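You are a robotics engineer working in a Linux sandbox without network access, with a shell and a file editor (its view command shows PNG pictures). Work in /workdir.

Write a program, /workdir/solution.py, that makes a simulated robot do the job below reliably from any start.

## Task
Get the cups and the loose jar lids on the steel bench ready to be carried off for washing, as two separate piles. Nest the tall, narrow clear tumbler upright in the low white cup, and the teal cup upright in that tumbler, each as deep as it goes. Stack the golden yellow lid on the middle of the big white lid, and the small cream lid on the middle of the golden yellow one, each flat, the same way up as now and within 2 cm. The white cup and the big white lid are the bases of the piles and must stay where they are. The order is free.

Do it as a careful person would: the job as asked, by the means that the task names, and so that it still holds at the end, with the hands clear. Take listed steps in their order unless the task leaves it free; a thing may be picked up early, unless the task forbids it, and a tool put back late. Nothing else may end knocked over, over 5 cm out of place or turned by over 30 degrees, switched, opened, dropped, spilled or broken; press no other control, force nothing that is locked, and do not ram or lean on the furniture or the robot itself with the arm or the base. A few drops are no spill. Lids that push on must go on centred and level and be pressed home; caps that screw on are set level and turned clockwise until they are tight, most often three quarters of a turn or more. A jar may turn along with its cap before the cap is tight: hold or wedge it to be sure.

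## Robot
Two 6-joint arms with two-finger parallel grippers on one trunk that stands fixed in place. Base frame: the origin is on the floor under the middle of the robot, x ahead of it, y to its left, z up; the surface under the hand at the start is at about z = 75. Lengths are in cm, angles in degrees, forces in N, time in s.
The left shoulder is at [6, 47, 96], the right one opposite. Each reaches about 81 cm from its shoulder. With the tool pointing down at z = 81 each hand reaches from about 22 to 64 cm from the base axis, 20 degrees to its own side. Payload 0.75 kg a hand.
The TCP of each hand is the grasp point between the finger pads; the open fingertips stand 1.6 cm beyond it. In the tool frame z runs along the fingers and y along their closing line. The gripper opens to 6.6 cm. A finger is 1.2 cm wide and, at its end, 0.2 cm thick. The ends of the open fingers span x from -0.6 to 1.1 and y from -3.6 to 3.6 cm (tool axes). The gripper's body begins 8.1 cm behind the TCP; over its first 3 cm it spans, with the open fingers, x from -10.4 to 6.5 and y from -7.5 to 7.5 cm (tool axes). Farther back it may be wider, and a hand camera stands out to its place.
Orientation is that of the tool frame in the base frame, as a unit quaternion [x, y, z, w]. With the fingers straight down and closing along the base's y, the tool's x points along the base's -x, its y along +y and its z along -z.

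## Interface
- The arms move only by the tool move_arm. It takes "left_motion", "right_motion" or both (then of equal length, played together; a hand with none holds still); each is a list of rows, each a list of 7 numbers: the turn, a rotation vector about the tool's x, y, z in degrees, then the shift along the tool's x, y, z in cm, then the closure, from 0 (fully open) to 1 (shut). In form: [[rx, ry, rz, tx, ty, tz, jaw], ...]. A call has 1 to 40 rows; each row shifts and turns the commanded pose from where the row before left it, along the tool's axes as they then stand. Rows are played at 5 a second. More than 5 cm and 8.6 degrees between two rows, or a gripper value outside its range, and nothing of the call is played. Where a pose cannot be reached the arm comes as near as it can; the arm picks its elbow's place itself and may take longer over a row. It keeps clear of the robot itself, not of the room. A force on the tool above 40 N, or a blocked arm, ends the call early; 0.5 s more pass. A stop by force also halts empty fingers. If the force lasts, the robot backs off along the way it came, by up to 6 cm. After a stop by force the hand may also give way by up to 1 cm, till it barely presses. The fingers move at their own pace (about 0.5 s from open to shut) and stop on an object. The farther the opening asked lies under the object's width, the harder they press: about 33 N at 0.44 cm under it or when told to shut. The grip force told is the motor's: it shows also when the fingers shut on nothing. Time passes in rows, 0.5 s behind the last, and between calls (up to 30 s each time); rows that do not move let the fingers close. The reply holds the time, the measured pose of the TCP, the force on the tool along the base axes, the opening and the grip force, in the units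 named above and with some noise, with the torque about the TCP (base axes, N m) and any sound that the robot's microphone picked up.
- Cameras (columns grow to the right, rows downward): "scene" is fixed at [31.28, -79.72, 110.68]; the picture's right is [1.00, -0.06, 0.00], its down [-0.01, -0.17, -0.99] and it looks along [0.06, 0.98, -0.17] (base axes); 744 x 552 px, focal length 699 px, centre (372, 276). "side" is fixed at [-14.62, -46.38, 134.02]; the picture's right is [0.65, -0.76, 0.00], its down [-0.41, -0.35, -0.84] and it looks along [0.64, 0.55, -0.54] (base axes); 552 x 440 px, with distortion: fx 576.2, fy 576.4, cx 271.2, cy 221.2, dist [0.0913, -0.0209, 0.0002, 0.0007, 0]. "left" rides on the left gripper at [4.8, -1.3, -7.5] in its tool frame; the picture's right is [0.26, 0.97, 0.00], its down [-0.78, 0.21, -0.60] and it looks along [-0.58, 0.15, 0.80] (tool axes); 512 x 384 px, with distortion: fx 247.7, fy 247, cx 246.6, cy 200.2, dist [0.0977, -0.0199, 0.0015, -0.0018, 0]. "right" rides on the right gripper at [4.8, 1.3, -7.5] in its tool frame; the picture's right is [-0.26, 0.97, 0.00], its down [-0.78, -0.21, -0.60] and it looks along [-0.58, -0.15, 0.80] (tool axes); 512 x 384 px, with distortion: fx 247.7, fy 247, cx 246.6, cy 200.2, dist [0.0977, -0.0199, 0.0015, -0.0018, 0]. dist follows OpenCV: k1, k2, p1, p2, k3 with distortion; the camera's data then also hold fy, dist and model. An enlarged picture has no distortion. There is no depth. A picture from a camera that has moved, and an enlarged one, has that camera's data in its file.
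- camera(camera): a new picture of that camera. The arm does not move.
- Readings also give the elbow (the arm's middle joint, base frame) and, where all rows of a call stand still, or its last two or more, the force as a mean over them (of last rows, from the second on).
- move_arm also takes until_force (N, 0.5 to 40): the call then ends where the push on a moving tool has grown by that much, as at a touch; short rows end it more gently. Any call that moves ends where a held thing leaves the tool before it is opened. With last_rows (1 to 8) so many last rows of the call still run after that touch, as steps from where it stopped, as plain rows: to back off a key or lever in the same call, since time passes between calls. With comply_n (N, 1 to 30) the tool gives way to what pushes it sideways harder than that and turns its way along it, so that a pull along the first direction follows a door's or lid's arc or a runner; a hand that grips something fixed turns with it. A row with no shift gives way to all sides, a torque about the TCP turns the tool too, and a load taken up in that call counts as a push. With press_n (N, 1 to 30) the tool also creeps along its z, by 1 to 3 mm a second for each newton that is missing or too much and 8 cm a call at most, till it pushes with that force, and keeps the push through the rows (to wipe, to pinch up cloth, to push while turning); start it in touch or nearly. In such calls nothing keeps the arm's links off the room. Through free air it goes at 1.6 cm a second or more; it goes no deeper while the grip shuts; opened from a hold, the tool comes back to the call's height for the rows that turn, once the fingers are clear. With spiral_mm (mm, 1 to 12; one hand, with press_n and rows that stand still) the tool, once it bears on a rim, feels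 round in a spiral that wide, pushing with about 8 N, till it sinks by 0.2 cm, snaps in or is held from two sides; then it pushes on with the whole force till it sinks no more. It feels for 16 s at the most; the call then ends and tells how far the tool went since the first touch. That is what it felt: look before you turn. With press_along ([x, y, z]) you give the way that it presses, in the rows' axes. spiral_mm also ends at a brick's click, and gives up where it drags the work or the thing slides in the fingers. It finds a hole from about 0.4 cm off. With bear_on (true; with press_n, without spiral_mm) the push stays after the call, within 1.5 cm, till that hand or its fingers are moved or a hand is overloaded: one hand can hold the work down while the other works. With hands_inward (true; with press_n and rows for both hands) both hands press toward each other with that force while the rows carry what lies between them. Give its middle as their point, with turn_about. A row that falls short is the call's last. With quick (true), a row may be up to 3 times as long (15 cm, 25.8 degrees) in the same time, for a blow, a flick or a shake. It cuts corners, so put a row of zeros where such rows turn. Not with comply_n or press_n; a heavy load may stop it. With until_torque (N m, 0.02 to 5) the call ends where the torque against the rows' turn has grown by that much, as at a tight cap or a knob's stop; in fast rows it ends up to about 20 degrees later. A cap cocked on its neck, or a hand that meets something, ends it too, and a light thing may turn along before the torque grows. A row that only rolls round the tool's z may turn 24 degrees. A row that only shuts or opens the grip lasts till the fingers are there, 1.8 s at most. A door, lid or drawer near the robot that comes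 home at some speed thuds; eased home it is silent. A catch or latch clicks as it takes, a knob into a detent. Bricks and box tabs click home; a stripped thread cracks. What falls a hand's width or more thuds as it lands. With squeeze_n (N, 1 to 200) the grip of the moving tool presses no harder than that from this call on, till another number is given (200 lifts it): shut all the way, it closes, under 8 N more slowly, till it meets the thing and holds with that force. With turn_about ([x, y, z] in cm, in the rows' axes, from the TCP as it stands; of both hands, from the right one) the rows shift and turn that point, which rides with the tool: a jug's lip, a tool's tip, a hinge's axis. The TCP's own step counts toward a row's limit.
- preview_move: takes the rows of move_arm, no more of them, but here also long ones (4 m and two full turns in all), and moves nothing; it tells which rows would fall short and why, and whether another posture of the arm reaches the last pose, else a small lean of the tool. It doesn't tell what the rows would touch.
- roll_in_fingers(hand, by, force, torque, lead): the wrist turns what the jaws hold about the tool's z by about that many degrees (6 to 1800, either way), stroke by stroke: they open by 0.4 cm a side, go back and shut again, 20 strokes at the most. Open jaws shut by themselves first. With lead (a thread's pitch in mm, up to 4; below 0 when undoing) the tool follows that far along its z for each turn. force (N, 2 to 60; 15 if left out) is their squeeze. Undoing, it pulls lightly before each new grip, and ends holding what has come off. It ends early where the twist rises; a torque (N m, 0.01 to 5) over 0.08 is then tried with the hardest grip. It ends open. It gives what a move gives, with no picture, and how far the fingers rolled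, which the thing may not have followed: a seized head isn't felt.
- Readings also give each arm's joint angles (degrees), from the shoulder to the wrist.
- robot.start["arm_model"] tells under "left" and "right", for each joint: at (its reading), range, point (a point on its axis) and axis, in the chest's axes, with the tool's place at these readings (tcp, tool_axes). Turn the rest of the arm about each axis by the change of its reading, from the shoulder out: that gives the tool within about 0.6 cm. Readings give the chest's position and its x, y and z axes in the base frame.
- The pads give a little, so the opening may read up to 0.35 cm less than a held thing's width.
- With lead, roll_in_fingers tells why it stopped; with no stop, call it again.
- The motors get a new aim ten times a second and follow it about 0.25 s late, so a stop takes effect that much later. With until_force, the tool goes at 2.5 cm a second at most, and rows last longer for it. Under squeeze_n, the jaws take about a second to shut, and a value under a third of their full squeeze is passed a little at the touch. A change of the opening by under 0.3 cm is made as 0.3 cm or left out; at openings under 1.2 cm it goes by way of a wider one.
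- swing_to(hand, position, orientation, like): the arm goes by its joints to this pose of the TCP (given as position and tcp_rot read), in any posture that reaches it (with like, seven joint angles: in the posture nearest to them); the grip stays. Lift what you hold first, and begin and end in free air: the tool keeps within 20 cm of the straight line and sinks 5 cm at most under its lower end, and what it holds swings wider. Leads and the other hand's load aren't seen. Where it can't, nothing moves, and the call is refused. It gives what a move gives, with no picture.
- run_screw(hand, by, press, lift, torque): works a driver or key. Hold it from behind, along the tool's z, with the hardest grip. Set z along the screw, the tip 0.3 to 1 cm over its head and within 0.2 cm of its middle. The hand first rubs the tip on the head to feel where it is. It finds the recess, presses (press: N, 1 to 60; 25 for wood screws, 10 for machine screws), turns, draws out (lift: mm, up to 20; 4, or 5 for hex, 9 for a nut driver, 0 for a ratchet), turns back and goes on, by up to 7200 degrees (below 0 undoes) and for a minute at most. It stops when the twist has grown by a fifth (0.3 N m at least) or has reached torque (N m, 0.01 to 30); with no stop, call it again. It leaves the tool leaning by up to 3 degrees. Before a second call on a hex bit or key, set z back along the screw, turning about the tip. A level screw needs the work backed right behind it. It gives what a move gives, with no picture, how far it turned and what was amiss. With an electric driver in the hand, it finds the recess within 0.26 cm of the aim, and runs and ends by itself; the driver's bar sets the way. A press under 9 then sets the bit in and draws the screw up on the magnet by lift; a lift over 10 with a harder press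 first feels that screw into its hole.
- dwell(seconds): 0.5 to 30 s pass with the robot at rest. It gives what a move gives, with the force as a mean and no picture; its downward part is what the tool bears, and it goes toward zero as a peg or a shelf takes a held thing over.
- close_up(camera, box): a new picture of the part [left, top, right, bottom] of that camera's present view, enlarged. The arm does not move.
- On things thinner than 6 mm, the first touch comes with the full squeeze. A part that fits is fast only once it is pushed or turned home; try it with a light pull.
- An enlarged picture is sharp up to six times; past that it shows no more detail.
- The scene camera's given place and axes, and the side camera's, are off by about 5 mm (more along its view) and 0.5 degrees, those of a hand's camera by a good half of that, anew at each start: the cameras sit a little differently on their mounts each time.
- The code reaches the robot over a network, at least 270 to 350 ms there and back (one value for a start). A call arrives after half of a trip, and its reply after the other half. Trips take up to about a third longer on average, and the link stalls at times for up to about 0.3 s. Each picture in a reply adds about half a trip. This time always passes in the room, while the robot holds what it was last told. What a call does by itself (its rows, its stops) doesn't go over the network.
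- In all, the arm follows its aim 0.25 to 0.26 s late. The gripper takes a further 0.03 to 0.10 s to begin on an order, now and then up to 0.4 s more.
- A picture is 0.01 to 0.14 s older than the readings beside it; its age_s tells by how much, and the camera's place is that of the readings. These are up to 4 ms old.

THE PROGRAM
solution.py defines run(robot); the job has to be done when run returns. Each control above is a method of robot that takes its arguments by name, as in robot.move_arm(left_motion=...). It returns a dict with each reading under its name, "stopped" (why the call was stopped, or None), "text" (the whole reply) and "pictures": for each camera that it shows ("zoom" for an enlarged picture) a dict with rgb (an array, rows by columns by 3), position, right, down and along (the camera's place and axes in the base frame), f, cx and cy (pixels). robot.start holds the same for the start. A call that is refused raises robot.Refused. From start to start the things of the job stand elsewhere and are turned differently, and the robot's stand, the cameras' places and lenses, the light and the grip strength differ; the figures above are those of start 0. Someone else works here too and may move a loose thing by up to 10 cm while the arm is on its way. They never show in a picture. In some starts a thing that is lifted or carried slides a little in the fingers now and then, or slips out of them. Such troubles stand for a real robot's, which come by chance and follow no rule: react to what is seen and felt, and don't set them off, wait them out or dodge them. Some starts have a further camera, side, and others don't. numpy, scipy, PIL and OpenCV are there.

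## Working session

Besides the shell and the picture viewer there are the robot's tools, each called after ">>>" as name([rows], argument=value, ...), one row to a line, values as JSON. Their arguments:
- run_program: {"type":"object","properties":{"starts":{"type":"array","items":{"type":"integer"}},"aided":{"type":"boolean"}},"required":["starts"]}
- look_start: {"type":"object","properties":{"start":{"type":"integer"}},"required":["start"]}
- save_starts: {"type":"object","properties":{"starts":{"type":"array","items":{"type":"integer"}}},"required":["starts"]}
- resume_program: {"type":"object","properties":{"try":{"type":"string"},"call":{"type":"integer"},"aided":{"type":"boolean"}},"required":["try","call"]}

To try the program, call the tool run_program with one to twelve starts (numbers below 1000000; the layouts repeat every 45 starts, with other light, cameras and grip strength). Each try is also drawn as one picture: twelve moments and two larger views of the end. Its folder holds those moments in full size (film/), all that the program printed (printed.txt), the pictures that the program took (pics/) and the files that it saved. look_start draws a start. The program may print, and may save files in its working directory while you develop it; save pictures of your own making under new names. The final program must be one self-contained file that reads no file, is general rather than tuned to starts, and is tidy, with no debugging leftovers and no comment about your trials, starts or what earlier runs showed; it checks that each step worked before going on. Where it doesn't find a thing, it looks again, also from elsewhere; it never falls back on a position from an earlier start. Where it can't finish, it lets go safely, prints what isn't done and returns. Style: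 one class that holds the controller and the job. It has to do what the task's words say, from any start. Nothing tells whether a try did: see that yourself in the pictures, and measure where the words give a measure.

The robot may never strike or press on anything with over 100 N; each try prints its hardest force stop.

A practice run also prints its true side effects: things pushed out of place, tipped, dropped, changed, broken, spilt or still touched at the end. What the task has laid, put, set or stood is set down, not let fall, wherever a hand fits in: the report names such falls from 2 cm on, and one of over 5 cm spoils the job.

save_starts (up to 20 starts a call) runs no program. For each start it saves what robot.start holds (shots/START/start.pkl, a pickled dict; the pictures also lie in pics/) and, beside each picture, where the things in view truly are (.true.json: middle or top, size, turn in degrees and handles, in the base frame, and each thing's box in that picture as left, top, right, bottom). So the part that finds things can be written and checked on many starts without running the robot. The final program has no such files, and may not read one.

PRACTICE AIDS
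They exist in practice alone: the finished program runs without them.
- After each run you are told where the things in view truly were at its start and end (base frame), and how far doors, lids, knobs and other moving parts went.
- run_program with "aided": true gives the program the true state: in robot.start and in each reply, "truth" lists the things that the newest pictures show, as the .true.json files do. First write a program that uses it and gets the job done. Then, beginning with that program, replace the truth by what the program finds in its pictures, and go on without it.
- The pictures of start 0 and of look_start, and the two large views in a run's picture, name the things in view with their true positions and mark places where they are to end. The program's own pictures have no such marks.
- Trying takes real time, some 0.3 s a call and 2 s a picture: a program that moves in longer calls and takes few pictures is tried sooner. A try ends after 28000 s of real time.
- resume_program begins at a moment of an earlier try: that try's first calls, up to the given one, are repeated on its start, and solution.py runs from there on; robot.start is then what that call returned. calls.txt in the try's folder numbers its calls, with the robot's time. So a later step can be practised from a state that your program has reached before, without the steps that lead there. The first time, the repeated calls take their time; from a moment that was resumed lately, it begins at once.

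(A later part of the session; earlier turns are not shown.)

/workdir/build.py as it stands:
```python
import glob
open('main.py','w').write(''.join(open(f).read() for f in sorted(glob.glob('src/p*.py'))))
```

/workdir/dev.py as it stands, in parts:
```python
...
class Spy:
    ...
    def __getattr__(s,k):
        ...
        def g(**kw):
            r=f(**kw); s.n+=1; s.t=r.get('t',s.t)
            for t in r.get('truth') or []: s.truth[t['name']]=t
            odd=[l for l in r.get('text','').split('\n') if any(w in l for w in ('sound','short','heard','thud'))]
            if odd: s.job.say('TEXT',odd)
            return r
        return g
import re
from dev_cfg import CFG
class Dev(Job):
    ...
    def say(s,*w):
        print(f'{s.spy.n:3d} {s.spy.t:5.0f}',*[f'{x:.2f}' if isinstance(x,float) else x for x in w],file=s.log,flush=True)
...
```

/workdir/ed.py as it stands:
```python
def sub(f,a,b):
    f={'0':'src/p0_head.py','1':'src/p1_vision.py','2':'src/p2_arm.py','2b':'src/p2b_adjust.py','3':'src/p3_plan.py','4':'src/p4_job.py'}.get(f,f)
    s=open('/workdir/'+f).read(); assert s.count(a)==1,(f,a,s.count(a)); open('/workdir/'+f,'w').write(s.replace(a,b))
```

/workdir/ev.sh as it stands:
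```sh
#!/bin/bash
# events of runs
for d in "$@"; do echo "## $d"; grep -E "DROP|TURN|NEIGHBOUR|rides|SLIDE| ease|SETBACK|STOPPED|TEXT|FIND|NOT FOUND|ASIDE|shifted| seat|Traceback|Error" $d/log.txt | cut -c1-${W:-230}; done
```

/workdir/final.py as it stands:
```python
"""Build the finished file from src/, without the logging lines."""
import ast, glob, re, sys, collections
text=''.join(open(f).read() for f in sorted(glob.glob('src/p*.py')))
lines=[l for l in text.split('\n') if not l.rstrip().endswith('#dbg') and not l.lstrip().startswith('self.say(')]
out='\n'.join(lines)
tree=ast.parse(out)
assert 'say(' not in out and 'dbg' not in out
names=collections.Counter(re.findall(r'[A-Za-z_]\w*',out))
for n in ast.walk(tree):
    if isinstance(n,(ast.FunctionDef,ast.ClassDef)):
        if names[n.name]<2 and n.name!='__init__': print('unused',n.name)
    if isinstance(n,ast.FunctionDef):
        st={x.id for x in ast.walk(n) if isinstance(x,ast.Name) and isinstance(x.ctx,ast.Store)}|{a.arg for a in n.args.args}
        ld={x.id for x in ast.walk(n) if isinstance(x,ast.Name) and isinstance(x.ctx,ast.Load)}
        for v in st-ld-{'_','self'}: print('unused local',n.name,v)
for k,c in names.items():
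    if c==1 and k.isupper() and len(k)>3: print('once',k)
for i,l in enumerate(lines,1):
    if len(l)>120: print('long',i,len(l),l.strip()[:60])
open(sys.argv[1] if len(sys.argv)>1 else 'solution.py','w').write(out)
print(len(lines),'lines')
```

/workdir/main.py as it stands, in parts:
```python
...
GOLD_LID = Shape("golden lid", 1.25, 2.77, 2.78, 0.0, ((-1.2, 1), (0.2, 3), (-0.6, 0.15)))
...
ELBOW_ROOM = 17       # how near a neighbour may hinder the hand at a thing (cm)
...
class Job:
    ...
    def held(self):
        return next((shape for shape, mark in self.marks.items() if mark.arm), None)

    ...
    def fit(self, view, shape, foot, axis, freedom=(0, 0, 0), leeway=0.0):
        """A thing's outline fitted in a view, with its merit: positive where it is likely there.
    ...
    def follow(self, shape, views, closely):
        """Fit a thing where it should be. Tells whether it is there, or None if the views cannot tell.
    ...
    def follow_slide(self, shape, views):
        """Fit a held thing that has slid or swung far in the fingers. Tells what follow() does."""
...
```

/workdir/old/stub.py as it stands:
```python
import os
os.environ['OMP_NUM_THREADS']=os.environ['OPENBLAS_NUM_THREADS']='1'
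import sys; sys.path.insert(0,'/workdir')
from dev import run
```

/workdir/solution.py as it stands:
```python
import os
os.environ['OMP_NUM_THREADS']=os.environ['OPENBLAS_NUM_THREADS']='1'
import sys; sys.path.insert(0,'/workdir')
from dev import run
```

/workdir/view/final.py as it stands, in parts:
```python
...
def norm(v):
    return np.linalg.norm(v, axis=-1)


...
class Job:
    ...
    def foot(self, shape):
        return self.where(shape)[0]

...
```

```bash
cd /workdir; W=170 ./ev.sh $(ls -d runs/* | tail -4)
```

```text
## runs/032_start226
 39    89 DROP fake slide (20, 1.5)
 81   148 DROP fake slide (-22, 1.2)
 97   170  seat -0.02
## runs/032_start231
 20    32 NEIGHBOUR teal cup
 38    88 ASIDE teal cup [ 46. -11.  75.] 3.00
 62   129 SETBACK the clear tumbler is not seen where it should be 
 73   138 FIND clear tumbler [ 57.75 -22.32  75.18] {'name': 'tooth glass', 'centre': [57.5, -22.4, 80.3], 'size': [7.2, 6.8, 10.5], 'yaw': 36.0, 'tilt': 0, 'foot_top_z':
141   259  seat 1.10
149   271  ease True [ 0.1  -0.23 -0.  ]
162   293  seat -0.04
## runs/032_start233
 31    78 SETBACK the clear tumbler is not seen where it should be 
 42    87 FIND clear tumbler [ 53.59 -14.95  75.05] {'name': 'tooth glass', 'centre': [53.8, -14.4, 80.3], 'size': [7.2, 6.8, 10.5], 'yaw': 0.0, 'tilt': 0, 'foot_top_z': 
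 60   118 SETBACK dev no put 
 65   123 SETBACK dev no aside 
 70   128 SETBACK dev no aside 
## runs/032_start236
 54   160 NOT FOUND cream lid
 54   160 FIND cream lid None {'name': 'eye balm lid', 'centre': [45.0, 5.0, 75.6], 'size': [5.4, 5.4, 1.3], 'yaw': 90.0, 'tilt': 0, 'foot_top_z': [75.0, 76.3]}
 78   238 NOT FOUND cream lid
 78   238 FIND cream lid None {'name': 'eye balm lid', 'centre': [45.0, 5.0, 75.6], 'size': [5.4, 5.4, 1.3], 'yaw': 90.0, 'tilt': 0, 'foot_top_z': [75.0, 76.3]}
```

```bash
cd /workdir; grep -A9 "fake slide" runs/032_start226/log.txt | grep -E "fake|follow (clear|teal)|== look" | cut -c1-190; python3 - <<'E'
from ed import sub
sub('4','''            spots = spots[np.argsort(norm(spots - self.foot(wanted)) < ELBOW_ROOM, kind="stable")]
''','''            spots = spots[np.argsort(-np.minimum(norm(spots - self.foot(wanted)), ELBOW_ROOM), kind="stable")]
''')
E
python3 build.py; python3 final.py solution.py; wc -l solution.py; grep -nE "truth|dbg|say|pickle|open\(|start [0-9]" solution.py
```

```text
 39    89 DROP fake slide (20, 1.5)
 43    89   follow teal cup scene:0.78/0.64 side:0.84/1.00
 43    89   follow clear tumbler scene:0.43/0.71! right:0.36/0.28! left:0.50/0.43 side:0.60/0.59
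 43    89  == look clear t err[-1.18 -0.02  1.36] tilt 14.4/3 z77.3 yaw 179.0 rel36 -5 w0.35 grip[ 1.58 -1.84  7.79]
 81   148 DROP fake slide (-22, 1.2)
 85   148   follow clear tumbler scene:0.72/0.73 side:0.69/0.46
 85   148   follow teal cup scene:0.37/0.68! right:0.44/0.54! left:0.78/0.71
 85   148  == look teal cu err[-0.48  0.48  0.18] tilt 1.8/2 z78.1 yaw 115.0 rel36 3 w0.27 grip[1.76 3.47 7.51]
once INTER_AREA
once INTER_LINEAR
once BORDER_REPLICATE
once COLOR_RGB2HSV
1531 lines
1530 solution.py
294:    `spread` says how far off the guess may be: sideways (cm), in height (cm), in tilt (degrees).
338:    # What the picture alone says: how far beyond the result it would put the thing, and how surely.
1041:        """Take new pictures and bring the marks up to date. Returns what follow() says of each thing."""
```

```bash
cd /workdir; python3 - <<'E'
from ed import sub
sub('4','''        if held and not there[held]:
            there[held] = self.follow_slide(held, views)
''','''        if held and sum(fit.merit for fit in self.marks[held].fits) < 0.4:
            there[held] = self.follow_slide(held, views) or there[held]
''')
sub('4','''"""Fit a held thing that has slid or swung far in the fingers. Tells what follow() does."""''','''"""Fit a held thing that may have slid or swung far in the fingers. Tells whether it is seen."""''')
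E
python3 build.py; cp old/stub.py solution.py; cat > dev_cfg.py <<'E'
CFG={
 226:dict(cups=True,slide={'clear tumbler':(20,1.5),'teal cup':(-22,1.2)}),
 238:dict(noside=True,slide={'clear tumbler':(-18,1.0),'teal cup':(18,1.5),'golden lid':(15,0.3),'cream lid':(-15,0.3)}),
}
E
```

```text
(no output)
```

>>> run_program(starts=[226,238], aided=true)

```text
start 226: the program ran to its end; ended at 251 s after 148 calls; force stops 0; side effects: none; picture: runs/033_start226/film.png
truly, at the start (base frame, cm): tooth glass middle [43.5, -16.0, 80.3], turned 180.0 degrees; weighing cup middle [30.5, -8.4, 78.0], turned -92.0 degrees; rinsing cup middle [54.4, -6.8, 79.3], turned 118.0 degrees; day cream lid middle [49.0, 5.0, 75.6], turned 90.0 degrees; night cream lid middle [37.0, 7.0, 75.6], turned 90.0 degrees; eye balm lid middle [45.0, 15.0, 75.6], turned 90.0 degrees; shoe dryer middle [53.5, -37.0, 87.5], turned -90.0 degrees; shoe polisher switch middle [53.5, 28.0, 85.0], slid to 0.0 (shut 0.0, open 2.2); polishing brush middle [63.0, 9.3, 87.0], turned to -0.0 degrees (shut 0.0, open 360.0); shoe dryer start button middle [64.7, -47.0, 89.0], slid to -0.0 (shut 0.0, open 0.3); shoe polisher middle [63.0, 24.0, 85.0], turned -90.0 degrees
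truly, at the end (base frame, cm): tooth glass middle [30.5, -8.2, 80.7], turned -177.0 degrees; weighing cup middle [30.5, -8.4, 78.0], turned -92.0 degrees; rinsing cup middle [30.5, -8.2, 83.0], turned 106.0 degrees; day cream lid middle [49.0, 5.0, 75.6], turned 90.0 degrees; night cream lid middle [37.0, 7.0, 75.6], turned 90.0 degrees; eye balm lid middle [45.0, 15.0, 75.6], turned 90.0 degrees; shoe polisher switch middle [53.5, 28.0, 85.0], slid to 0.0 (shut 0.0, open 2.2); left ankle boot middle [37.0, 57.0, 84.3], turned 90.0 degrees; dehumidifier switch middle [56.5, 60.0, 108.0], slid to 0.0 (shut 0.0, open 2.0); shoe polisher middle [63.0, 24.0, 85.0], turned -90.0 degrees; shoe dryer middle [53.5, -37.0, 87.5], turned -90.0 degrees; shoe dryer start button middle [64.7, -47.0, 89.0], slid to -0.0 (shut 0.0, open 0.3)
truly, parts that move: shoe polisher switch slides from 0 (shut) to 22 (open) mm: 0 at the start, 0 to 0 on the way, 0 at the end; polishing brush turns from 0 (shut) to 360 (open) degrees: -0 at the start, -0 to -0 on the way, -0 at the end; shoe dryer start button slides from 0 (shut) to 3 (open) mm: -0 at the start, -0 to -0 on the way, -0 at the end; dehumidifier switch slides from 0 (shut) to 20 (open) mm: 0 at the start, 0 to 0 on the way, 0 at the end
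Setback: the teal cup is not seen where it should be.
Not done: the golden lid is not seen in its place with the white lid.
Not done: the cream lid is not seen in its place with the golden lid.

start 238: the program ran to its end; ended at 322 s after 183 calls; force stops 0; side effects: none; picture: runs/033_start238/film.png
truly, at the start (base frame, cm): tooth glass middle [52.3, -20.7, 80.3], turned 149.0 degrees; weighing cup middle [32.8, -11.2, 78.0], turned 157.0 degrees; rinsing cup middle [64.4, -17.0, 79.3], turned 16.0 degrees; day cream lid middle [49.0, 0.0, 75.6], turned 90.0 degrees; night cream lid middle [37.0, 2.0, 75.6], turned 90.0 degrees; eye balm lid middle [45.0, 10.0, 75.6], turned 90.0 degrees; shoe polisher switch middle [53.5, 23.0, 85.0], slid to 0.0 (shut 0.0, open 2.2); polishing brush middle [63.0, 4.3, 87.0], turned to -0.0 degrees (shut 0.0, open 360.0); shoe dryer middle [53.5, -42.0, 87.5], turned -90.0 degrees; shoe polisher middle [63.0, 19.0, 85.0], turned -90.0 degrees
truly, at the end (base frame, cm): tooth glass middle [32.9, -11.3, 80.7], turned 148.0 degrees; weighing cup middle [32.8, -11.2, 78.0], turned 157.0 degrees; rinsing cup middle [32.9, -11.3, 83.0], turned 39.0 degrees; day cream lid middle [37.0, 2.1, 76.9], turned 60.0 degrees; night cream lid middle [37.0, 2.0, 75.6], turned 90.0 degrees; eye balm lid middle [37.1, 1.9, 78.2], turned 75.0 degrees; shoe polisher switch middle [53.5, 23.0, 85.0], slid to 0.0 (shut 0.0, open 2.2); left ankle boot middle [37.0, 52.0, 84.3], turned 90.0 degrees; shoe polisher middle [63.0, 19.0, 85.0], turned -90.0 degrees; shoe dryer middle [53.5, -42.0, 87.5], turned -90.0 degrees; shoe dryer start button middle [64.7, -52.0, 89.0], slid to -0.0 (shut 0.0, open 0.3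)
truly, parts that move: shoe polisher switch slides from 0 (shut) to 22 (open) mm: 0 at the start, 0 to 0 on the way, 0 at the end; polishing brush turns from 0 (shut) to 360 (open) degrees: -0 at the start, -0 to -0 on the way, -0 at the end; shoe dryer start button slides from 0 (shut) to 3 (open) mm: -0 at the start, -0 to -0 on the way, -0 at the end
```

```bash
cd /workdir; for d in $(ls -d runs/* | tail -2); do grep -A12 "fake slide" $d/log.txt | grep -E "fake|SLIDE|== look" | cut -c1-130; W=140 ./ev.sh $d | grep -v fake; done
```

```text
 39    89 DROP fake slide (20, 1.5)
 43    89 SLIDE clear tumbler [ 0.01  0.2   0.45  0.7  -0.14 -0.16  0.31  0.67 -0.11 -0.16]
 43    89  == look clear t err[-0.52 -0.02 -0.  ] tilt 2.2/2 z77.4 yaw -177.0 rel36 -1 w0.24 grip[ 0.   -2.81  9.18]
 98   171 DROP fake slide (-22, 1.2)
102   171  == look teal cu err[-0.27  0.06 -0.07] tilt 0.8/1 z77.6 yaw 125.0 rel36 -15 w0.41 grip[0.3  2.66 7.86]
## runs/033_start226
 43    89 SLIDE clear tumbler [ 0.01  0.2   0.45  0.7  -0.14 -0.16  0.31  0.67 -0.11 -0.16]
 68   133 SETBACK the teal cup is not seen where it should be 
 79   142 FIND teal cup [45.16 -4.43 74.95] {'name': 'rinsing cup', 'centre': [45.4, -4.7, 79.3], 'size': [6.6, 6.3, 8.5], 'yaw': 122.0, 'ti
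114   194  seat 1.03
123   208  ease True [ 0.14 -0.13 -0.06]
136   229  seat -0.00
 34    85 DROP fake slide (15, 0.3)
 37    85  == look golden  err[0.25 0.33 0.04] tilt 1.0/1 z76.9 yaw 90.0 rel36 1 w5.41 grip[0.65 0.09 1.86]
 67   138 DROP fake slide (-15, 0.3)
 70   138  == look cream l err[0.26 0.43 0.04] tilt 1.0/0 z76.9 yaw 90.0 rel36 4 w5.13 grip[0.48 0.01 1.94]
 97   183 DROP fake slide (-18, 1.0)
100   183 SLIDE clear tumbler [ 0.05  0.05 -0.11 -0.16  0.47  0.41 -0.1  -0.18  0.3   0.44]
100   183  == look clear t err[ 0.48  0.53 -0.02] tilt 0.7/0 z77.6 yaw 146.0 rel36 8 w0.41 grip[ 0.45 -2.99  9.1 ]
130   234 DROP fake slide (18, 1.5)
133   234 SLIDE teal cup [ 0.06  0.48  0.52  0.54 -0.14 -0.09  0.23  0.51 -0.16 -0.12]
133   234  == look teal cu err[0.39 0.55 0.07] tilt 2.1/3 z77.7 yaw 16.0 rel36 -11 w0.48 grip[ 3.16 -3.07  6.85]
## runs/033_start238
100   183 SLIDE clear tumbler [ 0.05  0.05 -0.11 -0.16  0.47  0.41 -0.1  -0.18  0.3   0.44]
133   234 SLIDE teal cup [ 0.06  0.48  0.52  0.54 -0.14 -0.09  0.23  0.51 -0.16 -0.12]
148   262  seat 1.21
157   277  ease True [-0.09 -0.03 -0.06]
173   302  seat -0.04
```

```bash
cd /workdir; python3 final.py solution.py | tail -1; cp solution.py old/final_b.py; rm -rf src_v6; cp -r src src_v6
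```

```text
1531 lines
```

>>> run_program(starts=[450,452,454,457,459,461,464,466,469,471,474,479])

```text
start 450: the program ran to its end; ended at 333 s after 185 calls; force stops 0; side effects: none; picture: runs/034_start450/film.png
truly, at the start (base frame, cm): tooth glass middle [50.1, -22.7, 80.3], turned -96.0 degrees; weighing cup middle [36.0, -15.4, 78.0], turned 20.0 degrees; rinsing cup middle [58.1, -7.3, 79.3], turned 14.0 degrees; day cream lid middle [44.0, 0.0, 75.6], turned 90.0 degrees; night cream lid middle [32.0, 2.0, 75.6], turned 90.0 degrees; eye balm lid middle [40.0, 10.0, 75.6], turned 90.0 degrees; shoe polisher switch middle [48.5, 23.0, 85.0], slid to 0.0 (shut 0.0, open 2.2); polishing brush middle [58.0, 4.3, 87.0], turned to -0.0 degrees (shut 0.0, open 360.0); shoe dryer middle [48.5, -42.0, 87.5], turned -90.0 degrees; shoe polisher middle [58.0, 19.0, 85.0], turned -90.0 degrees
truly, at the end (base frame, cm): tooth glass middle [35.7, -15.8, 80.7], turned -107.0 degrees; weighing cup middle [35.9, -15.7, 78.0], turned 20.0 degrees; rinsing cup middle [35.7, -15.8, 82.9], turned 4.0 degrees; day cream lid middle [31.9, 2.3, 76.9], turned 90.0 degrees; night cream lid middle [31.9, 2.6, 75.6], turned 91.0 degrees; eye balm lid middle [31.9, 2.3, 78.2], turned 75.0 degrees; shoe polisher switch middle [48.5, 23.0, 85.0], slid to 0.0 (shut 0.0, open 2.2); shoe polisher middle [58.0, 19.0, 85.0], turned -90.0 degrees; left ankle boot middle [32.0, 52.0, 84.3], turned 90.0 degrees; shoe dryer middle [48.5, -42.0, 87.5], turned -90.0 degrees; dehumidifier switch middle [51.4, 55.0, 108.0], slid to 0.0 (shut 0.0, open 2.0); polishing brush middle [58.0, 4.3, 87.0], turned to -0.0 degrees (shut 0.0, open 360.0)
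truly, parts that move: shoe polisher switch slides from 0 (shut) to 22 (open) mm: 0 at the start, 0 to 0 on the way, 0 at the end; polishing brush turns from 0 (shut) to 360 (open) degrees: -0 at the start, -0 to -0 on the way, -0 at the end; dehumidifier switch slides from 0 (shut) to 20 (open) mm: 0 at the start, 0 to 0 on the way, 0 at the end; shoe dryer start button slides from 0 (shut) to 3 (open) mm: -0 at the start, -0 to -0 on the way, -0 at the end

start 452: the program ran to its end; ended at 291 s after 161 calls; force stops 0; side effects: none; picture: runs/034_start452/film.png
truly, at the start (base frame, cm): tooth glass middle [47.8, -20.5, 80.3], turned -179.0 degrees; weighing cup middle [32.7, -18.3, 78.0], turned 69.0 degrees; rinsing cup middle [60.6, -21.2, 79.3], turned -69.0 degrees; day cream lid middle [49.0, -5.0, 75.6], turned 90.0 degrees; night cream lid middle [37.0, -3.0, 75.6], turned 90.0 degrees; eye balm lid middle [45.0, 5.0, 75.6], turned 90.0 degrees; shoe polisher switch middle [53.5, 18.0, 85.0], slid to 0.0 (shut 0.0, open 2.2); polishing brush middle [63.0, -0.7, 87.0], turned to -0.0 degrees (shut 0.0, open 360.0); shoe polisher middle [63.0, 14.0, 85.0], turned -90.0 degrees; shoe dryer middle [53.5, -47.0, 87.5], turned -90.0 degrees
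truly, at the end (base frame, cm): tooth glass middle [32.7, -18.2, 80.7], turned 176.0 degrees; weighing cup middle [32.7, -18.3, 78.0], turned 69.0 degrees; rinsing cup middle [32.7, -18.2, 82.9], turned -76.0 degrees; day cream lid middle [37.0, -3.2, 76.9], turned 75.0 degrees; night cream lid middle [37.1, -3.3, 75.6], turned 90.0 degrees; eye balm lid middle [37.1, -3.2, 78.2], turned 90.0 degrees; shoe polisher switch middle [53.5, 18.0, 85.0], slid to 0.0 (shut 0.0, open 2.2); left ankle boot middle [37.0, 47.0, 84.3], turned 90.0 degrees; shoe polisher middle [63.0, 14.0, 85.0], turned -90.0 degrees; shoe dryer middle [53.5, -47.0, 87.5], turned -90.0 degrees
truly, parts that move: shoe polisher switch slides from 0 (shut) to 22 (open) mm: 0 at the start, 0 to 0 on the way, 0 at the end; polishing brush turns from 0 (shut) to 360 (open) degrees: -0 at the start, -0 to -0 on the way, -0 at the end; shoe dryer start button slides from 0 (shut) to 3 (open) mm: -0 at the start, -0 to -0 on the way, -0 at the end

start 454: the program ran to its end; ended at 354 s after 199 calls; force stops 0; side effects: none; picture: runs/034_start454/film.png
truly, at the start (base frame, cm): tooth glass middle [43.7, -9.0, 80.3], turned 145.0 degrees; weighing cup middle [29.8, -19.7, 78.0], turned 33.0 degrees; rinsing cup middle [57.0, -10.9, 79.3], turned -79.0 degrees; day cream lid middle [44.0, 0.0, 75.6], turned 90.0 degrees; night cream lid middle [32.0, 2.0, 75.6], turned 90.0 degrees; eye balm lid middle [40.0, 10.0, 75.6], turned 90.0 degrees; shoe polisher switch middle [48.5, 23.0, 85.0], slid to 0.0 (shut 0.0, open 2.2); polishing brush middle [58.0, 4.3, 87.0], turned to -0.0 degrees (shut 0.0, open 360.0); shoe polisher middle [58.0, 19.0, 85.0], turned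 -90.0 degrees; shoe dryer middle [48.5, -42.0, 87.5], turned -90.0 degrees; shoe dryer start button middle [59.7, -52.0, 89.0], slid to -0.0 (shut 0.0, open 0.3)
truly, at the end (base frame, cm): tooth glass middle [29.8, -20.1, 80.7], turned 150.0 degrees; weighing cup middle [29.8, -20.0, 78.0], turned 33.0 degrees; rinsing cup middle [29.7, -20.1, 83.0], turned -101.0 degrees; day cream lid middle [31.9, 1.9, 76.9], turned 90.0 degrees; night cream lid middle [32.0, 2.0, 75.6], turned 90.0 degrees; eye balm lid middle [31.9, 1.9, 78.2], turned 75.0 degrees; shoe polisher switch middle [48.5, 23.0, 85.0], slid to 0.0 (shut 0.0, open 2.2); shoe polisher middle [58.0, 19.0, 85.0], turned -90.0 degrees; shoe dryer middle [48.5, -42.0, 87.5], turned -90.0 degrees; left ankle boot middle [32.0, 52.0, 84.3], turned 90.0 degrees; polishing brush middle [58.0, 4.3, 87.0], turned to -0.0 degrees (shut 0.0, open 360.0); shoe dryer start button middle [59.7, -52.0, 89.0], slid to -0.0 (shut 0.0, open 0.3)
truly, parts that move: shoe polisher switch slides from 0 (shut) to 22 (open) mm: 0 at the start, 0 to 0 on the way, 0 at the end; polishing brush turns from 0 (shut) to 360 (open) degrees: -0 at the start, -0 to -0 on the way, -0 at the end; shoe dryer start button slides from 0 (shut) to 3 (open) mm: -0 at the start, -0 to -0 on the way, -0 at the end

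start 457: the program ran to its end; ended at 359 s after 194 calls; force stops 0; side effects: none; picture: runs/034_start457/film.png
truly, at the start (base frame, cm): tooth glass middle [62.0, -15.6, 80.3], turned 79.0 degrees; weighing cup middle [30.9, -16.8, 78.0], turned 94.0 degrees; rinsing cup middle [62.2, -4.6, 79.3], turned 91.0 degrees; day cream lid middle [49.0, 5.0, 75.6], turned 90.0 degrees; night cream lid middle [37.0, 7.0, 75.6], turned 90.0 degrees; eye balm lid middle [45.0, 15.0, 75.6], turned 90.0 degrees; shoe polisher switch middle [53.5, 28.0, 85.0], slid to 0.0 (shut 0.0, open 2.2); right trainer middle [41.0, -76.9, 81.0], turned -180.0 degrees; left trainer middle [43.0, -65.0, 81.0], turned 180.0 degrees; polishing brush middle [63.0, 9.3, 87.0], turned to -0.0 degrees (shut 0.0, open 360.0); shoe polisher middle [63.0, 24.0, 85.0], turned -90.0 degrees; spin dryer lid middle [59.8, -100.0, 105.7], turned to -0.0 degrees (shut 0.0, open 95.0); catch jug middle [38.5, -100.0, 80.5], turned -90.0 degrees
truly, at the end (base frame, cm): tooth glass middle [31.3, -16.8, 80.7], turned 78.0 degrees; weighing cup middle [31.1, -16.7, 78.0], turned 94.0 degrees; rinsing cup middle [31.3, -16.8, 83.0], turned 72.0 degrees; day cream lid middle [36.9, 6.9, 76.9], turned 90.0 degrees; night cream lid middle [37.0, 7.0, 75.6], turned 90.0 degrees; eye balm lid middle [36.9, 7.1, 78.2], turned 75.0 degrees; shoe polisher switch middle [53.5, 28.0, 85.0], slid to 0.0 (shut 0.0, open 2.2); left ankle boot middle [37.0, 57.0, 84.3], turned 90.0 degrees; shoe polisher middle [63.0, 24.0, 85.0], turned -90.0 degrees; shoe dryer middle [53.5, -37.0, 87.5], turned -90.0 degrees; polishing brush middle [63.0, 9.3, 87.0], turned to -0.0 degrees (shut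 0.0, open 360.0); left trainer middle [43.0, -65.0, 81.0], turned 180.0 degrees
truly, parts that move: shoe polisher switch slides from 0 (shut) to 22 (open) mm: 0 at the start, 0 to 0 on the way, 0 at the end; polishing brush turns from 0 (shut) to 360 (open) degrees: -0 at the start, -0 to -0 on the way, -0 at the end; spin dryer lid turns from 0 (shut) to 95 (open) degrees: -0 at the start, -0 to -0 on the way, -0 at the end; shoe dryer start button slides from 0 (shut) to 3 (open) mm: -0 at the start, -0 to -0 on the way, -0 at the end

start 459: the program ran to its end; ended at 332 s after 182 calls; force stops 0; side effects: none; picture: runs/034_start459/film.png
truly, at the start (base frame, cm): tooth glass middle [60.5, -21.0, 80.3], turned -93.0 degrees; weighing cup middle [31.7, -18.1, 78.0], turned 37.0 degrees; rinsing cup middle [49.9, -18.1, 79.3], turned 79.0 degrees; day cream lid middle [49.0, -5.0, 75.6], turned 90.0 degrees; night cream lid middle [37.0, -3.0, 75.6], turned 90.0 degrees; eye balm lid middle [45.0, 5.0, 75.6], turned 90.0 degrees; shoe polisher switch middle [53.5, 18.0, 85.0], slid to 0.0 (shut 0.0, open 2.2); polishing brush middle [63.0, -0.7, 87.0], turned to -0.0 degrees (shut 0.0, open 360.0); shoe polisher middle [63.0, 14.0, 85.0], turned -90.0 degrees; left ankle boot middle [37.0, 47.0, 84.3], turned 90.0 degrees
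truly, at the end (base frame, cm): tooth glass middle [31.5, -18.1, 80.7], turned -103.0 degrees; weighing cup middle [31.7, -18.1, 78.0], turned 37.0 degrees; rinsing cup middle [31.5, -18.1, 83.0], turned 82.0 degrees; day cream lid middle [37.0, -3.1, 76.9], turned 89.0 degrees; night cream lid middle [37.0, -3.0, 75.6], turned 90.0 degrees; eye balm lid middle [37.0, -3.2, 78.2], turned 90.0 degrees; shoe polisher switch middle [53.5, 18.0, 85.0], slid to 0.0 (shut 0.0, open 2.2); left ankle boot middle [37.0, 47.0, 84.3], turned 90.0 degrees; shoe polisher middle [63.0, 14.0, 85.0], turned -90.0 degrees; shoe dryer middle [53.5, -47.0, 87.5], turned -90.0 degrees
truly, parts that move: shoe polisher switch slides from 0 (shut) to 22 (open) mm: 0 at the start, 0 to 0 on the way, 0 at the end; polishing brush turns from 0 (shut) to 360 (open) degrees: -0 at the start, -0 to -0 on the way, -0 at the end; dehumidifier switch slides from 0 (shut) to 20 (open) mm: 0 at the start, 0 to 0 on the way, 0 at the end; shoe dryer start button slides from 0 (shut) to 3 (open) mm: -0 at the start, -0 to -0 on the way, -0 at the end
Setback: the clear tumbler is not seen where it should be.

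start 461: the program ran to its end; ended at 284 s after 159 calls; force stops 0; side effects: none; picture: runs/034_start461/film.png
truly, at the start (base frame, cm): tooth glass middle [58.9, -26.6, 80.3], turned 56.0 degrees; weighing cup middle [34.5, -22.7, 78.0], turned 2.0 degrees; rinsing cup middle [61.2, -10.0, 79.3], turned 57.0 degrees; day cream lid middle [49.0, -5.0, 75.6], turned 90.0 degrees; night cream lid middle [37.0, -3.0, 75.6], turned 90.0 degrees; eye balm lid middle [45.0, 5.0, 75.6], turned 90.0 degrees; shoe polisher switch middle [53.5, 18.0, 85.0], slid to 0.0 (shut 0.0, open 2.2); polishing brush middle [63.0, -0.7, 87.0], turned to -0.0 degrees (shut 0.0, open 360.0); shoe polisher middle [63.0, 14.0, 85.0], turned -90.0 degrees
truly, at the end (base frame, cm): tooth glass middle [34.3, -22.7, 80.7], turned 51.0 degrees; weighing cup middle [34.5, -22.7, 78.0], turned 2.0 degrees; rinsing cup middle [34.3, -22.7, 83.0], turned 82.0 degrees; day cream lid middle [37.1, -3.2, 76.9], turned 90.0 degrees; night cream lid middle [37.1, -3.2, 75.6], turned 90.0 degrees; eye balm lid middle [37.1, -3.2, 78.2], turned 90.0 degrees; shoe polisher switch middle [53.5, 18.0, 85.0], slid to 0.0 (shut 0.0, open 2.2); left ankle boot middle [37.0, 47.0, 84.3], turned 90.0 degrees; shoe polisher middle [63.0, 14.0, 85.0], turned -90.0 degrees; shoe dryer middle [53.5, -47.0, 87.5], turned -90.0 degrees; polishing brush middle [63.0, -0.7, 87.0], turned to -0.0 degrees (shut 0.0, open 360.0)
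truly, parts that move: shoe polisher switch slides from 0 (shut) to 22 (open) mm: 0 at the start, 0 to 0 on the way, 0 at the end; polishing brush turns from 0 (shut) to 360 (open) degrees: -0 at the start, -0 to -0 on the way, -0 at the end; dehumidifier switch slides from 0 (shut) to 20 (open) mm: 0 at the start, 0 to 0 on the way, 0 at the end; shoe dryer start button slides from 0 (shut) to 3 (open) mm: -0 at the start, -0 to -0 on the way, -0 at the end

start 464: the program ran to its end; ended at 297 s after 164 calls; force stops 0; side effects: none; picture: runs/034_start464/film.png
truly, at the start (base frame, cm): tooth glass middle [50.9, -16.7, 80.3], turned -123.0 degrees; weighing cup middle [33.3, -7.3, 78.0], turned 8.0 degrees; rinsing cup middle [57.2, 1.6, 79.3], turned -106.0 degrees; day cream lid middle [49.0, 5.0, 75.6], turned 90.0 degrees; night cream lid middle [37.0, 7.0, 75.6], turned 90.0 degrees; eye balm lid middle [45.0, 15.0, 75.6], turned 90.0 degrees; shoe polisher switch middle [53.5, 28.0, 85.0], slid to 0.0 (shut 0.0, open 2.2); polishing brush middle [63.0, 9.3, 87.0], turned to -0.0 degrees (shut 0.0, open 360.0); shoe dryer middle [53.5, -37.0, 87.5], turned -90.0 degrees
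truly, at the end (base frame, cm): tooth glass middle [33.5, -7.0, 80.7], turned -123.0 degrees; weighing cup middle [33.3, -7.3, 78.0], turned 8.0 degrees; rinsing cup middle [33.5, -7.0, 82.9], turned -123.0 degrees; day cream lid middle [37.0, 7.0, 76.9], turned 90.0 degrees; night cream lid middle [37.0, 7.0, 75.6], turned 90.0 degrees; eye balm lid middle [36.9, 7.0, 78.2], turned 60.0 degrees; shoe polisher switch middle [53.5, 28.0, 85.0], slid to 0.0 (shut 0.0, open 2.2); left ankle boot middle [37.0, 57.0, 84.3], turned 90.0 degrees; dehumidifier switch middle [56.5, 60.0, 108.0], slid to 0.0 (shut 0.0, open 2.0); shoe polisher middle [63.0, 24.0, 85.0], turned -90.0 degrees; shoe dryer middle [53.5, -37.0, 87.5], turned -90.0 degrees; shoe dryer start button middle [64.7, -47.0, 89.0], slid to -0.0 (shut 0.0, open 0.3); polishing brush middle [63.0, 9.3, 87.0], turned to -0.0 degrees (shut 0.0, open 360.0)
truly, parts that move: shoe polisher switch slides from 0 (shut) to 22 (open) mm: 0 at the start, 0 to 0 on the way, 0 at the end; polishing brush turns from 0 (shut) to 360 (open) degrees: -0 at the start, -0 to -0 on the way, -0 at the end; dehumidifier switch slides from 0 (shut) to 20 (open) mm: 0 at the start, 0 to 0 on the way, 0 at the end; shoe dryer start button slides from 0 (shut) to 3 (open) mm: -0 at the start, -0 to -0 on the way, -0 at the end

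start 466: the program ran to its end; ended at 386 s after 211 calls; force stops 0; side effects: none; picture: runs/034_start466/film.png
truly, at the start (base frame, cm): tooth glass middle [51.0, -25.1, 80.3], turned 70.0 degrees; weighing cup middle [30.1, -20.3, 78.0], turned -115.0 degrees; rinsing cup middle [62.3, -19.9, 79.3], turned 84.0 degrees; day cream lid middle [49.0, -5.0, 75.6], turned 90.0 degrees; night cream lid middle [37.0, -3.0, 75.6], turned 90.0 degrees; eye balm lid middle [45.0, 5.0, 75.6], turned 90.0 degrees; shoe polisher switch middle [53.5, 18.0, 85.0], slid to 0.0 (shut 0.0, open 2.2); polishing brush middle [63.0, -0.7, 87.0], turned to -0.0 degrees (shut 0.0, open 360.0); shoe dryer middle [53.5, -47.0, 87.5], turned -90.0 degrees; shoe polisher middle [63.0, 14.0, 85.0], turned -90.0 degrees; shoe dryer start button middle [64.7, -57.0, 89.0], slid to -0.0 (shut 0.0, open 0.3)
truly, at the end (base frame, cm): tooth glass middle [30.0, -20.4, 80.7], turned 62.0 degrees; weighing cup middle [30.1, -20.3, 78.0], turned -115.0 degrees; rinsing cup middle [30.0, -20.3, 82.9], turned 58.0 degrees; day cream lid middle [36.9, -3.0, 76.9], turned 90.0 degrees; night cream lid middle [37.0, -3.0, 75.6], turned 90.0 degrees; eye balm lid middle [37.0, -2.9, 78.2], turned 90.0 degrees; shoe polisher switch middle [53.5, 18.0, 85.0], slid to 0.0 (shut 0.0, open 2.2); left ankle boot middle [37.0, 47.0, 84.3], turned 90.0 degrees; shoe polisher middle [63.0, 14.0, 85.0], turned -90.0 degrees; dehumidifier switch middle [56.5, 50.0, 108.0], slid to 0.0 (shut 0.0, open 2.0); shoe dryer middle [53.5, -47.0, 87.5], turned -90.0 degrees; polishing brush middle [63.0, -0.7, 87.0], turned to -0.0 degrees (shut 0.0, open 360.0)
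truly, parts that move: shoe polisher switch slides from 0 (shut) to 22 (open) mm: 0 at the start, 0 to 0 on the way, 0 at the end; polishing brush turns from 0 (shut) to 360 (open) degrees: -0 at the start, -0 to -0 on the way, -0 at the end; shoe dryer start button slides from 0 (shut) to 3 (open) mm: -0 at the start, -0 to -0 on the way, -0 at the end; dehumidifier switch slides from 0 (shut) to 20 (open) mm: 0 at the start, 0 to 0 on the way, 0 at the end
Setback: the clear tumbler is not seen where it should be.

start 469: the program ran to its end; ended at 313 s after 182 calls; force stops 0; side effects: none; picture: runs/034_start469/film.png
truly, at the start (base frame, cm): tooth glass middle [59.1, -22.6, 80.3], turned 8.0 degrees; weighing cup middle [45.2, -13.1, 78.0], turned -112.0 degrees; rinsing cup middle [57.9, -5.5, 79.3], turned 136.0 degrees; day cream lid middle [49.0, 0.0, 75.6], turned 90.0 degrees; night cream lid middle [37.0, 2.0, 75.6], turned 90.0 degrees; eye balm lid middle [45.0, 10.0, 75.6], turned 90.0 degrees; shoe polisher switch middle [53.5, 23.0, 85.0], slid to 0.0 (shut 0.0, open 2.2); polishing brush middle [63.0, 4.3, 87.0], turned to -0.0 degrees (shut 0.0, open 360.0); shoe polisher middle [63.0, 19.0, 85.0], turned -90.0 degrees
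truly, at the end (base frame, cm): tooth glass middle [45.3, -13.2, 80.7], turned 5.0 degrees; weighing cup middle [45.2, -13.1, 78.0], turned -112.0 degrees; rinsing cup middle [45.3, -13.3, 83.0], turned 151.0 degrees; day cream lid middle [36.9, 1.9, 76.9], turned 85.0 degrees; night cream lid middle [37.0, 2.0, 75.6], turned 90.0 degrees; eye balm lid middle [36.9, 1.8, 78.2], turned 75.0 degrees; shoe polisher switch middle [53.5, 23.0, 85.0], slid to 0.0 (shut 0.0, open 2.2); left ankle boot middle [37.0, 52.0, 84.3], turned 90.0 degrees; shoe polisher middle [63.0, 19.0, 85.0], turned -90.0 degrees; shoe dryer middle [53.5, -42.0, 87.5], turned -90.0 degrees; shoe dryer start button middle [64.7, -52.0, 89.0], slid to -0.0 (shut 0.0, open 0.3); polishing brush middle [63.0, 4.3, 87.0], turned to -0.0 degrees (shut 0.0, open 360.0)
truly, parts that move: shoe polisher switch slides from 0 (shut) to 22 (open) mm: 0 at the start, 0 to 0 on the way, 0 at the end; polishing brush turns from 0 (shut) to 360 (open) degrees: -0 at the start, -0 to -0 on the way, -0 at the end; shoe dryer start button slides from 0 (shut) to 3 (open) mm: -0 at the start, -0 to -0 on the way, -0 at the end

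start 471: the program ran to its end; ended at 351 s after 184 calls; force stops 0; side effects: none; picture: runs/034_start471/film.png
truly, at the start (base frame, cm): tooth glass middle [49.6, -26.4, 80.3], turned 120.0 degrees; weighing cup middle [25.1, -20.4, 78.0], turned 22.0 degrees; rinsing cup middle [60.1, -9.5, 79.3], turned -151.0 degrees; day cream lid middle [44.0, -5.0, 75.6], turned 90.0 degrees; night cream lid middle [32.0, -3.0, 75.6], turned 90.0 degrees; eye balm lid middle [40.0, 5.0, 75.6], turned 90.0 degrees; shoe polisher switch middle [48.5, 18.0, 85.0], slid to 0.0 (shut 0.0, open 2.2); polishing brush middle [58.0, -0.7, 87.0], turned to -0.0 degrees (shut 0.0, open 360.0); shoe polisher middle [58.0, 14.0, 85.0], turned -90.0 degrees; shoe dryer middle [48.5, -47.0, 87.5], turned -90.0 degrees
truly, at the end (base frame, cm): tooth glass middle [25.1, -20.5, 80.7], turned 114.0 degrees; weighing cup middle [25.1, -20.4, 78.0], turned 22.0 degrees; rinsing cup middle [25.1, -20.5, 83.0], turned 155.0 degrees; day cream lid middle [31.9, -2.9, 76.9], turned 90.0 degrees; night cream lid middle [31.9, -2.7, 75.6], turned 90.0 degrees; eye balm lid middle [31.9, -2.7, 78.2], turned 90.0 degrees; shoe polisher switch middle [48.5, 18.0, 85.0], slid to 0.0 (shut 0.0, open 2.2); shoe polisher middle [58.0, 14.0, 85.0], turned -90.0 degrees; left ankle boot middle [32.0, 47.0, 84.3], turned 90.0 degrees; shoe dryer middle [48.5, -47.0, 87.5], turned -90.0 degrees; polishing brush middle [58.0, -0.7, 87.0], turned to -0.0 degrees (shut 0.0, open 360.0)
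truly, parts that move: shoe polisher switch slides from 0 (shut) to 22 (open) mm: 0 at the start, 0 to 0 on the way, 0 at the end; polishing brush turns from 0 (shut) to 360 (open) degrees: -0 at the start, -0 to -0 on the way, -0 at the end; dehumidifier switch slides from 0 (shut) to 20 (open) mm: 0 at the start, 0 to 0 on the way, 0 at the end

start 474: the program ran to its end; ended at 313 s after 181 calls; force stops 0; side effects: none; picture: runs/034_start474/film.png
truly, at the start (base frame, cm): tooth glass middle [49.1, -20.6, 80.3], turned 123.0 degrees; weighing cup middle [30.9, -9.8, 78.0], turned -8.0 degrees; rinsing cup middle [43.3, -8.7, 79.3], turned 71.0 degrees; day cream lid middle [44.0, 0.0, 75.6], turned 90.0 degrees; night cream lid middle [32.0, 2.0, 75.6], turned 90.0 degrees; eye balm lid middle [40.0, 10.0, 75.6], turned 90.0 degrees; shoe polisher switch middle [48.5, 23.0, 85.0], slid to 0.0 (shut 0.0, open 2.2); polishing brush middle [58.0, 4.3, 87.0], turned to -0.0 degrees (shut 0.0, open 360.0); shoe polisher middle [58.0, 19.0, 85.0], turned -90.0 degrees; shoe dryer middle [48.5, -42.0, 87.5], turned -90.0 degrees
truly, at the end (base frame, cm): tooth glass middle [30.8, -9.9, 80.7], turned 120.0 degrees; weighing cup middle [30.9, -9.8, 78.0], turned -8.0 degrees; rinsing cup middle [30.8, -9.9, 83.1], turned 79.0 degrees; day cream lid middle [32.0, 2.0, 76.9], turned 91.0 degrees; night cream lid middle [32.0, 2.0, 75.6], turned 90.0 degrees; eye balm lid middle [32.1, 1.9, 78.2], turned 104.0 degrees; shoe polisher switch middle [48.5, 23.0, 85.0], slid to 0.0 (shut 0.0, open 2.2); left ankle boot middle [32.0, 52.0, 84.3], turned 90.0 degrees; shoe polisher middle [58.0, 19.0, 85.0], turned -90.0 degrees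; shoe dryer middle [48.5, -42.0, 87.5], turned -90.0 degrees; shoe dryer start button middle [59.7, -52.0, 89.0], slid to -0.0 (shut 0.0, open 0.3); polishing brush middle [58.0, 4.3, 87.0], turned to -0.0 degrees (shut 0.0, open 360.0)
truly, parts that move: shoe polisher switch slides from 0 (shut) to 22 (open) mm: 0 at the start, 0 to 0 on the way, 0 at the end; polishing brush turns from 0 (shut) to 360 (open) degrees: -0 at the start, -0 to -0 on the way, -0 at the end; shoe dryer start button slides from 0 (shut) to 3 (open) mm: -0 at the start, -0 to -0 on the way, -0 at the end
Setback: the teal cup is not seen where it should be.

start 479: the program ran to its end; ended at 298 s after 164 calls; force stops 0; side effects: none; picture: runs/034_start479/film.png
truly, at the start (base frame, cm): tooth glass middle [40.3, -22.2, 80.3], turned 160.0 degrees; weighing cup middle [45.6, -11.3, 78.0], turned -78.0 degrees; rinsing cup middle [58.3, -10.7, 79.3], turned -131.0 degrees; day cream lid middle [49.0, 0.0, 75.6], turned 90.0 degrees; night cream lid middle [37.0, 2.0, 75.6], turned 90.0 degrees; eye balm lid middle [45.0, 10.0, 75.6], turned 90.0 degrees; shoe polisher switch middle [53.5, 23.0, 85.0], slid to 0.0 (shut 0.0, open 2.2); polishing brush middle [63.0, 4.3, 87.0], turned to -0.0 degrees (shut 0.0, open 360.0); shoe polisher middle [63.0, 19.0, 85.0], turned -90.0 degrees; shoe dryer middle [53.5, -42.0, 87.5], turned -90.0 degrees
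truly, at the end (base frame, cm): tooth glass middle [45.3, -11.5, 80.7], turned 153.0 degrees; weighing cup middle [45.6, -11.3, 78.0], turned -77.0 degrees; rinsing cup middle [45.3, -11.5, 82.9], turned -133.0 degrees; day cream lid middle [36.9, 2.4, 76.9], turned 79.0 degrees; night cream lid middle [37.0, 2.0, 75.6], turned 90.0 degrees; eye balm lid middle [37.1, 2.9, 78.2], turned 75.0 degrees; shoe polisher switch middle [53.5, 23.0, 85.0], slid to 0.0 (shut 0.0, open 2.2); left ankle boot middle [37.0, 52.0, 84.3], turned 90.0 degrees; dehumidifier switch middle [56.5, 55.0, 108.0], slid to 0.0 (shut 0.0, open 2.0); shoe polisher middle [63.0, 19.0, 85.0], turned -90.0 degrees; shoe dryer middle [53.5, -42.0, 87.5], turned -90.0 degrees
truly, parts that move: shoe polisher switch slides from 0 (shut) to 22 (open) mm: 0 at the start, 0 to 0 on the way, 0 at the end; polishing brush turns from 0 (shut) to 360 (open) degrees: -0 at the start, -0 to -0 on the way, -0 at the end; dehumidifier switch slides from 0 (shut) to 20 (open) mm: 0 at the start, 0 to 0 on the way, 0 at the end; shoe dryer start button slides from 0 (shut) to 3 (open) mm: -0 at the start, -0 to -0 on the way, -0 at the end
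```

```bash
cd /workdir; python3 - <<'E'
from ed import sub
sub('dev.py','''            for t in r.get('truth') or []: s.truth[t['name']]=t
''','''            for t in r.get('truth') or []:
                o=s.truth.get(t['name'])
                if o and t['name'] in ('night cream lid','weighing cup','day cream lid') and not (t['name']=='day cream lid' and s.job.held()==GOLD_LID) and norm(np.subtract(t['centre'],o['centre'])[:2])>0.05:
                    s.job.say('NUDGE',t['name'],np.subtract(t['centre'],o['centre']),[f.name for f in traceback.extract_stack()[-5:-1]])
                s.truth[t['name']]=t
''')
E
cp old/stub.py solution.py; cat > dev_cfg.py <<'E'
CFG={s:dict(lids=True) for s in (450,452,471,479)}
E
```

```text
(no output)
```

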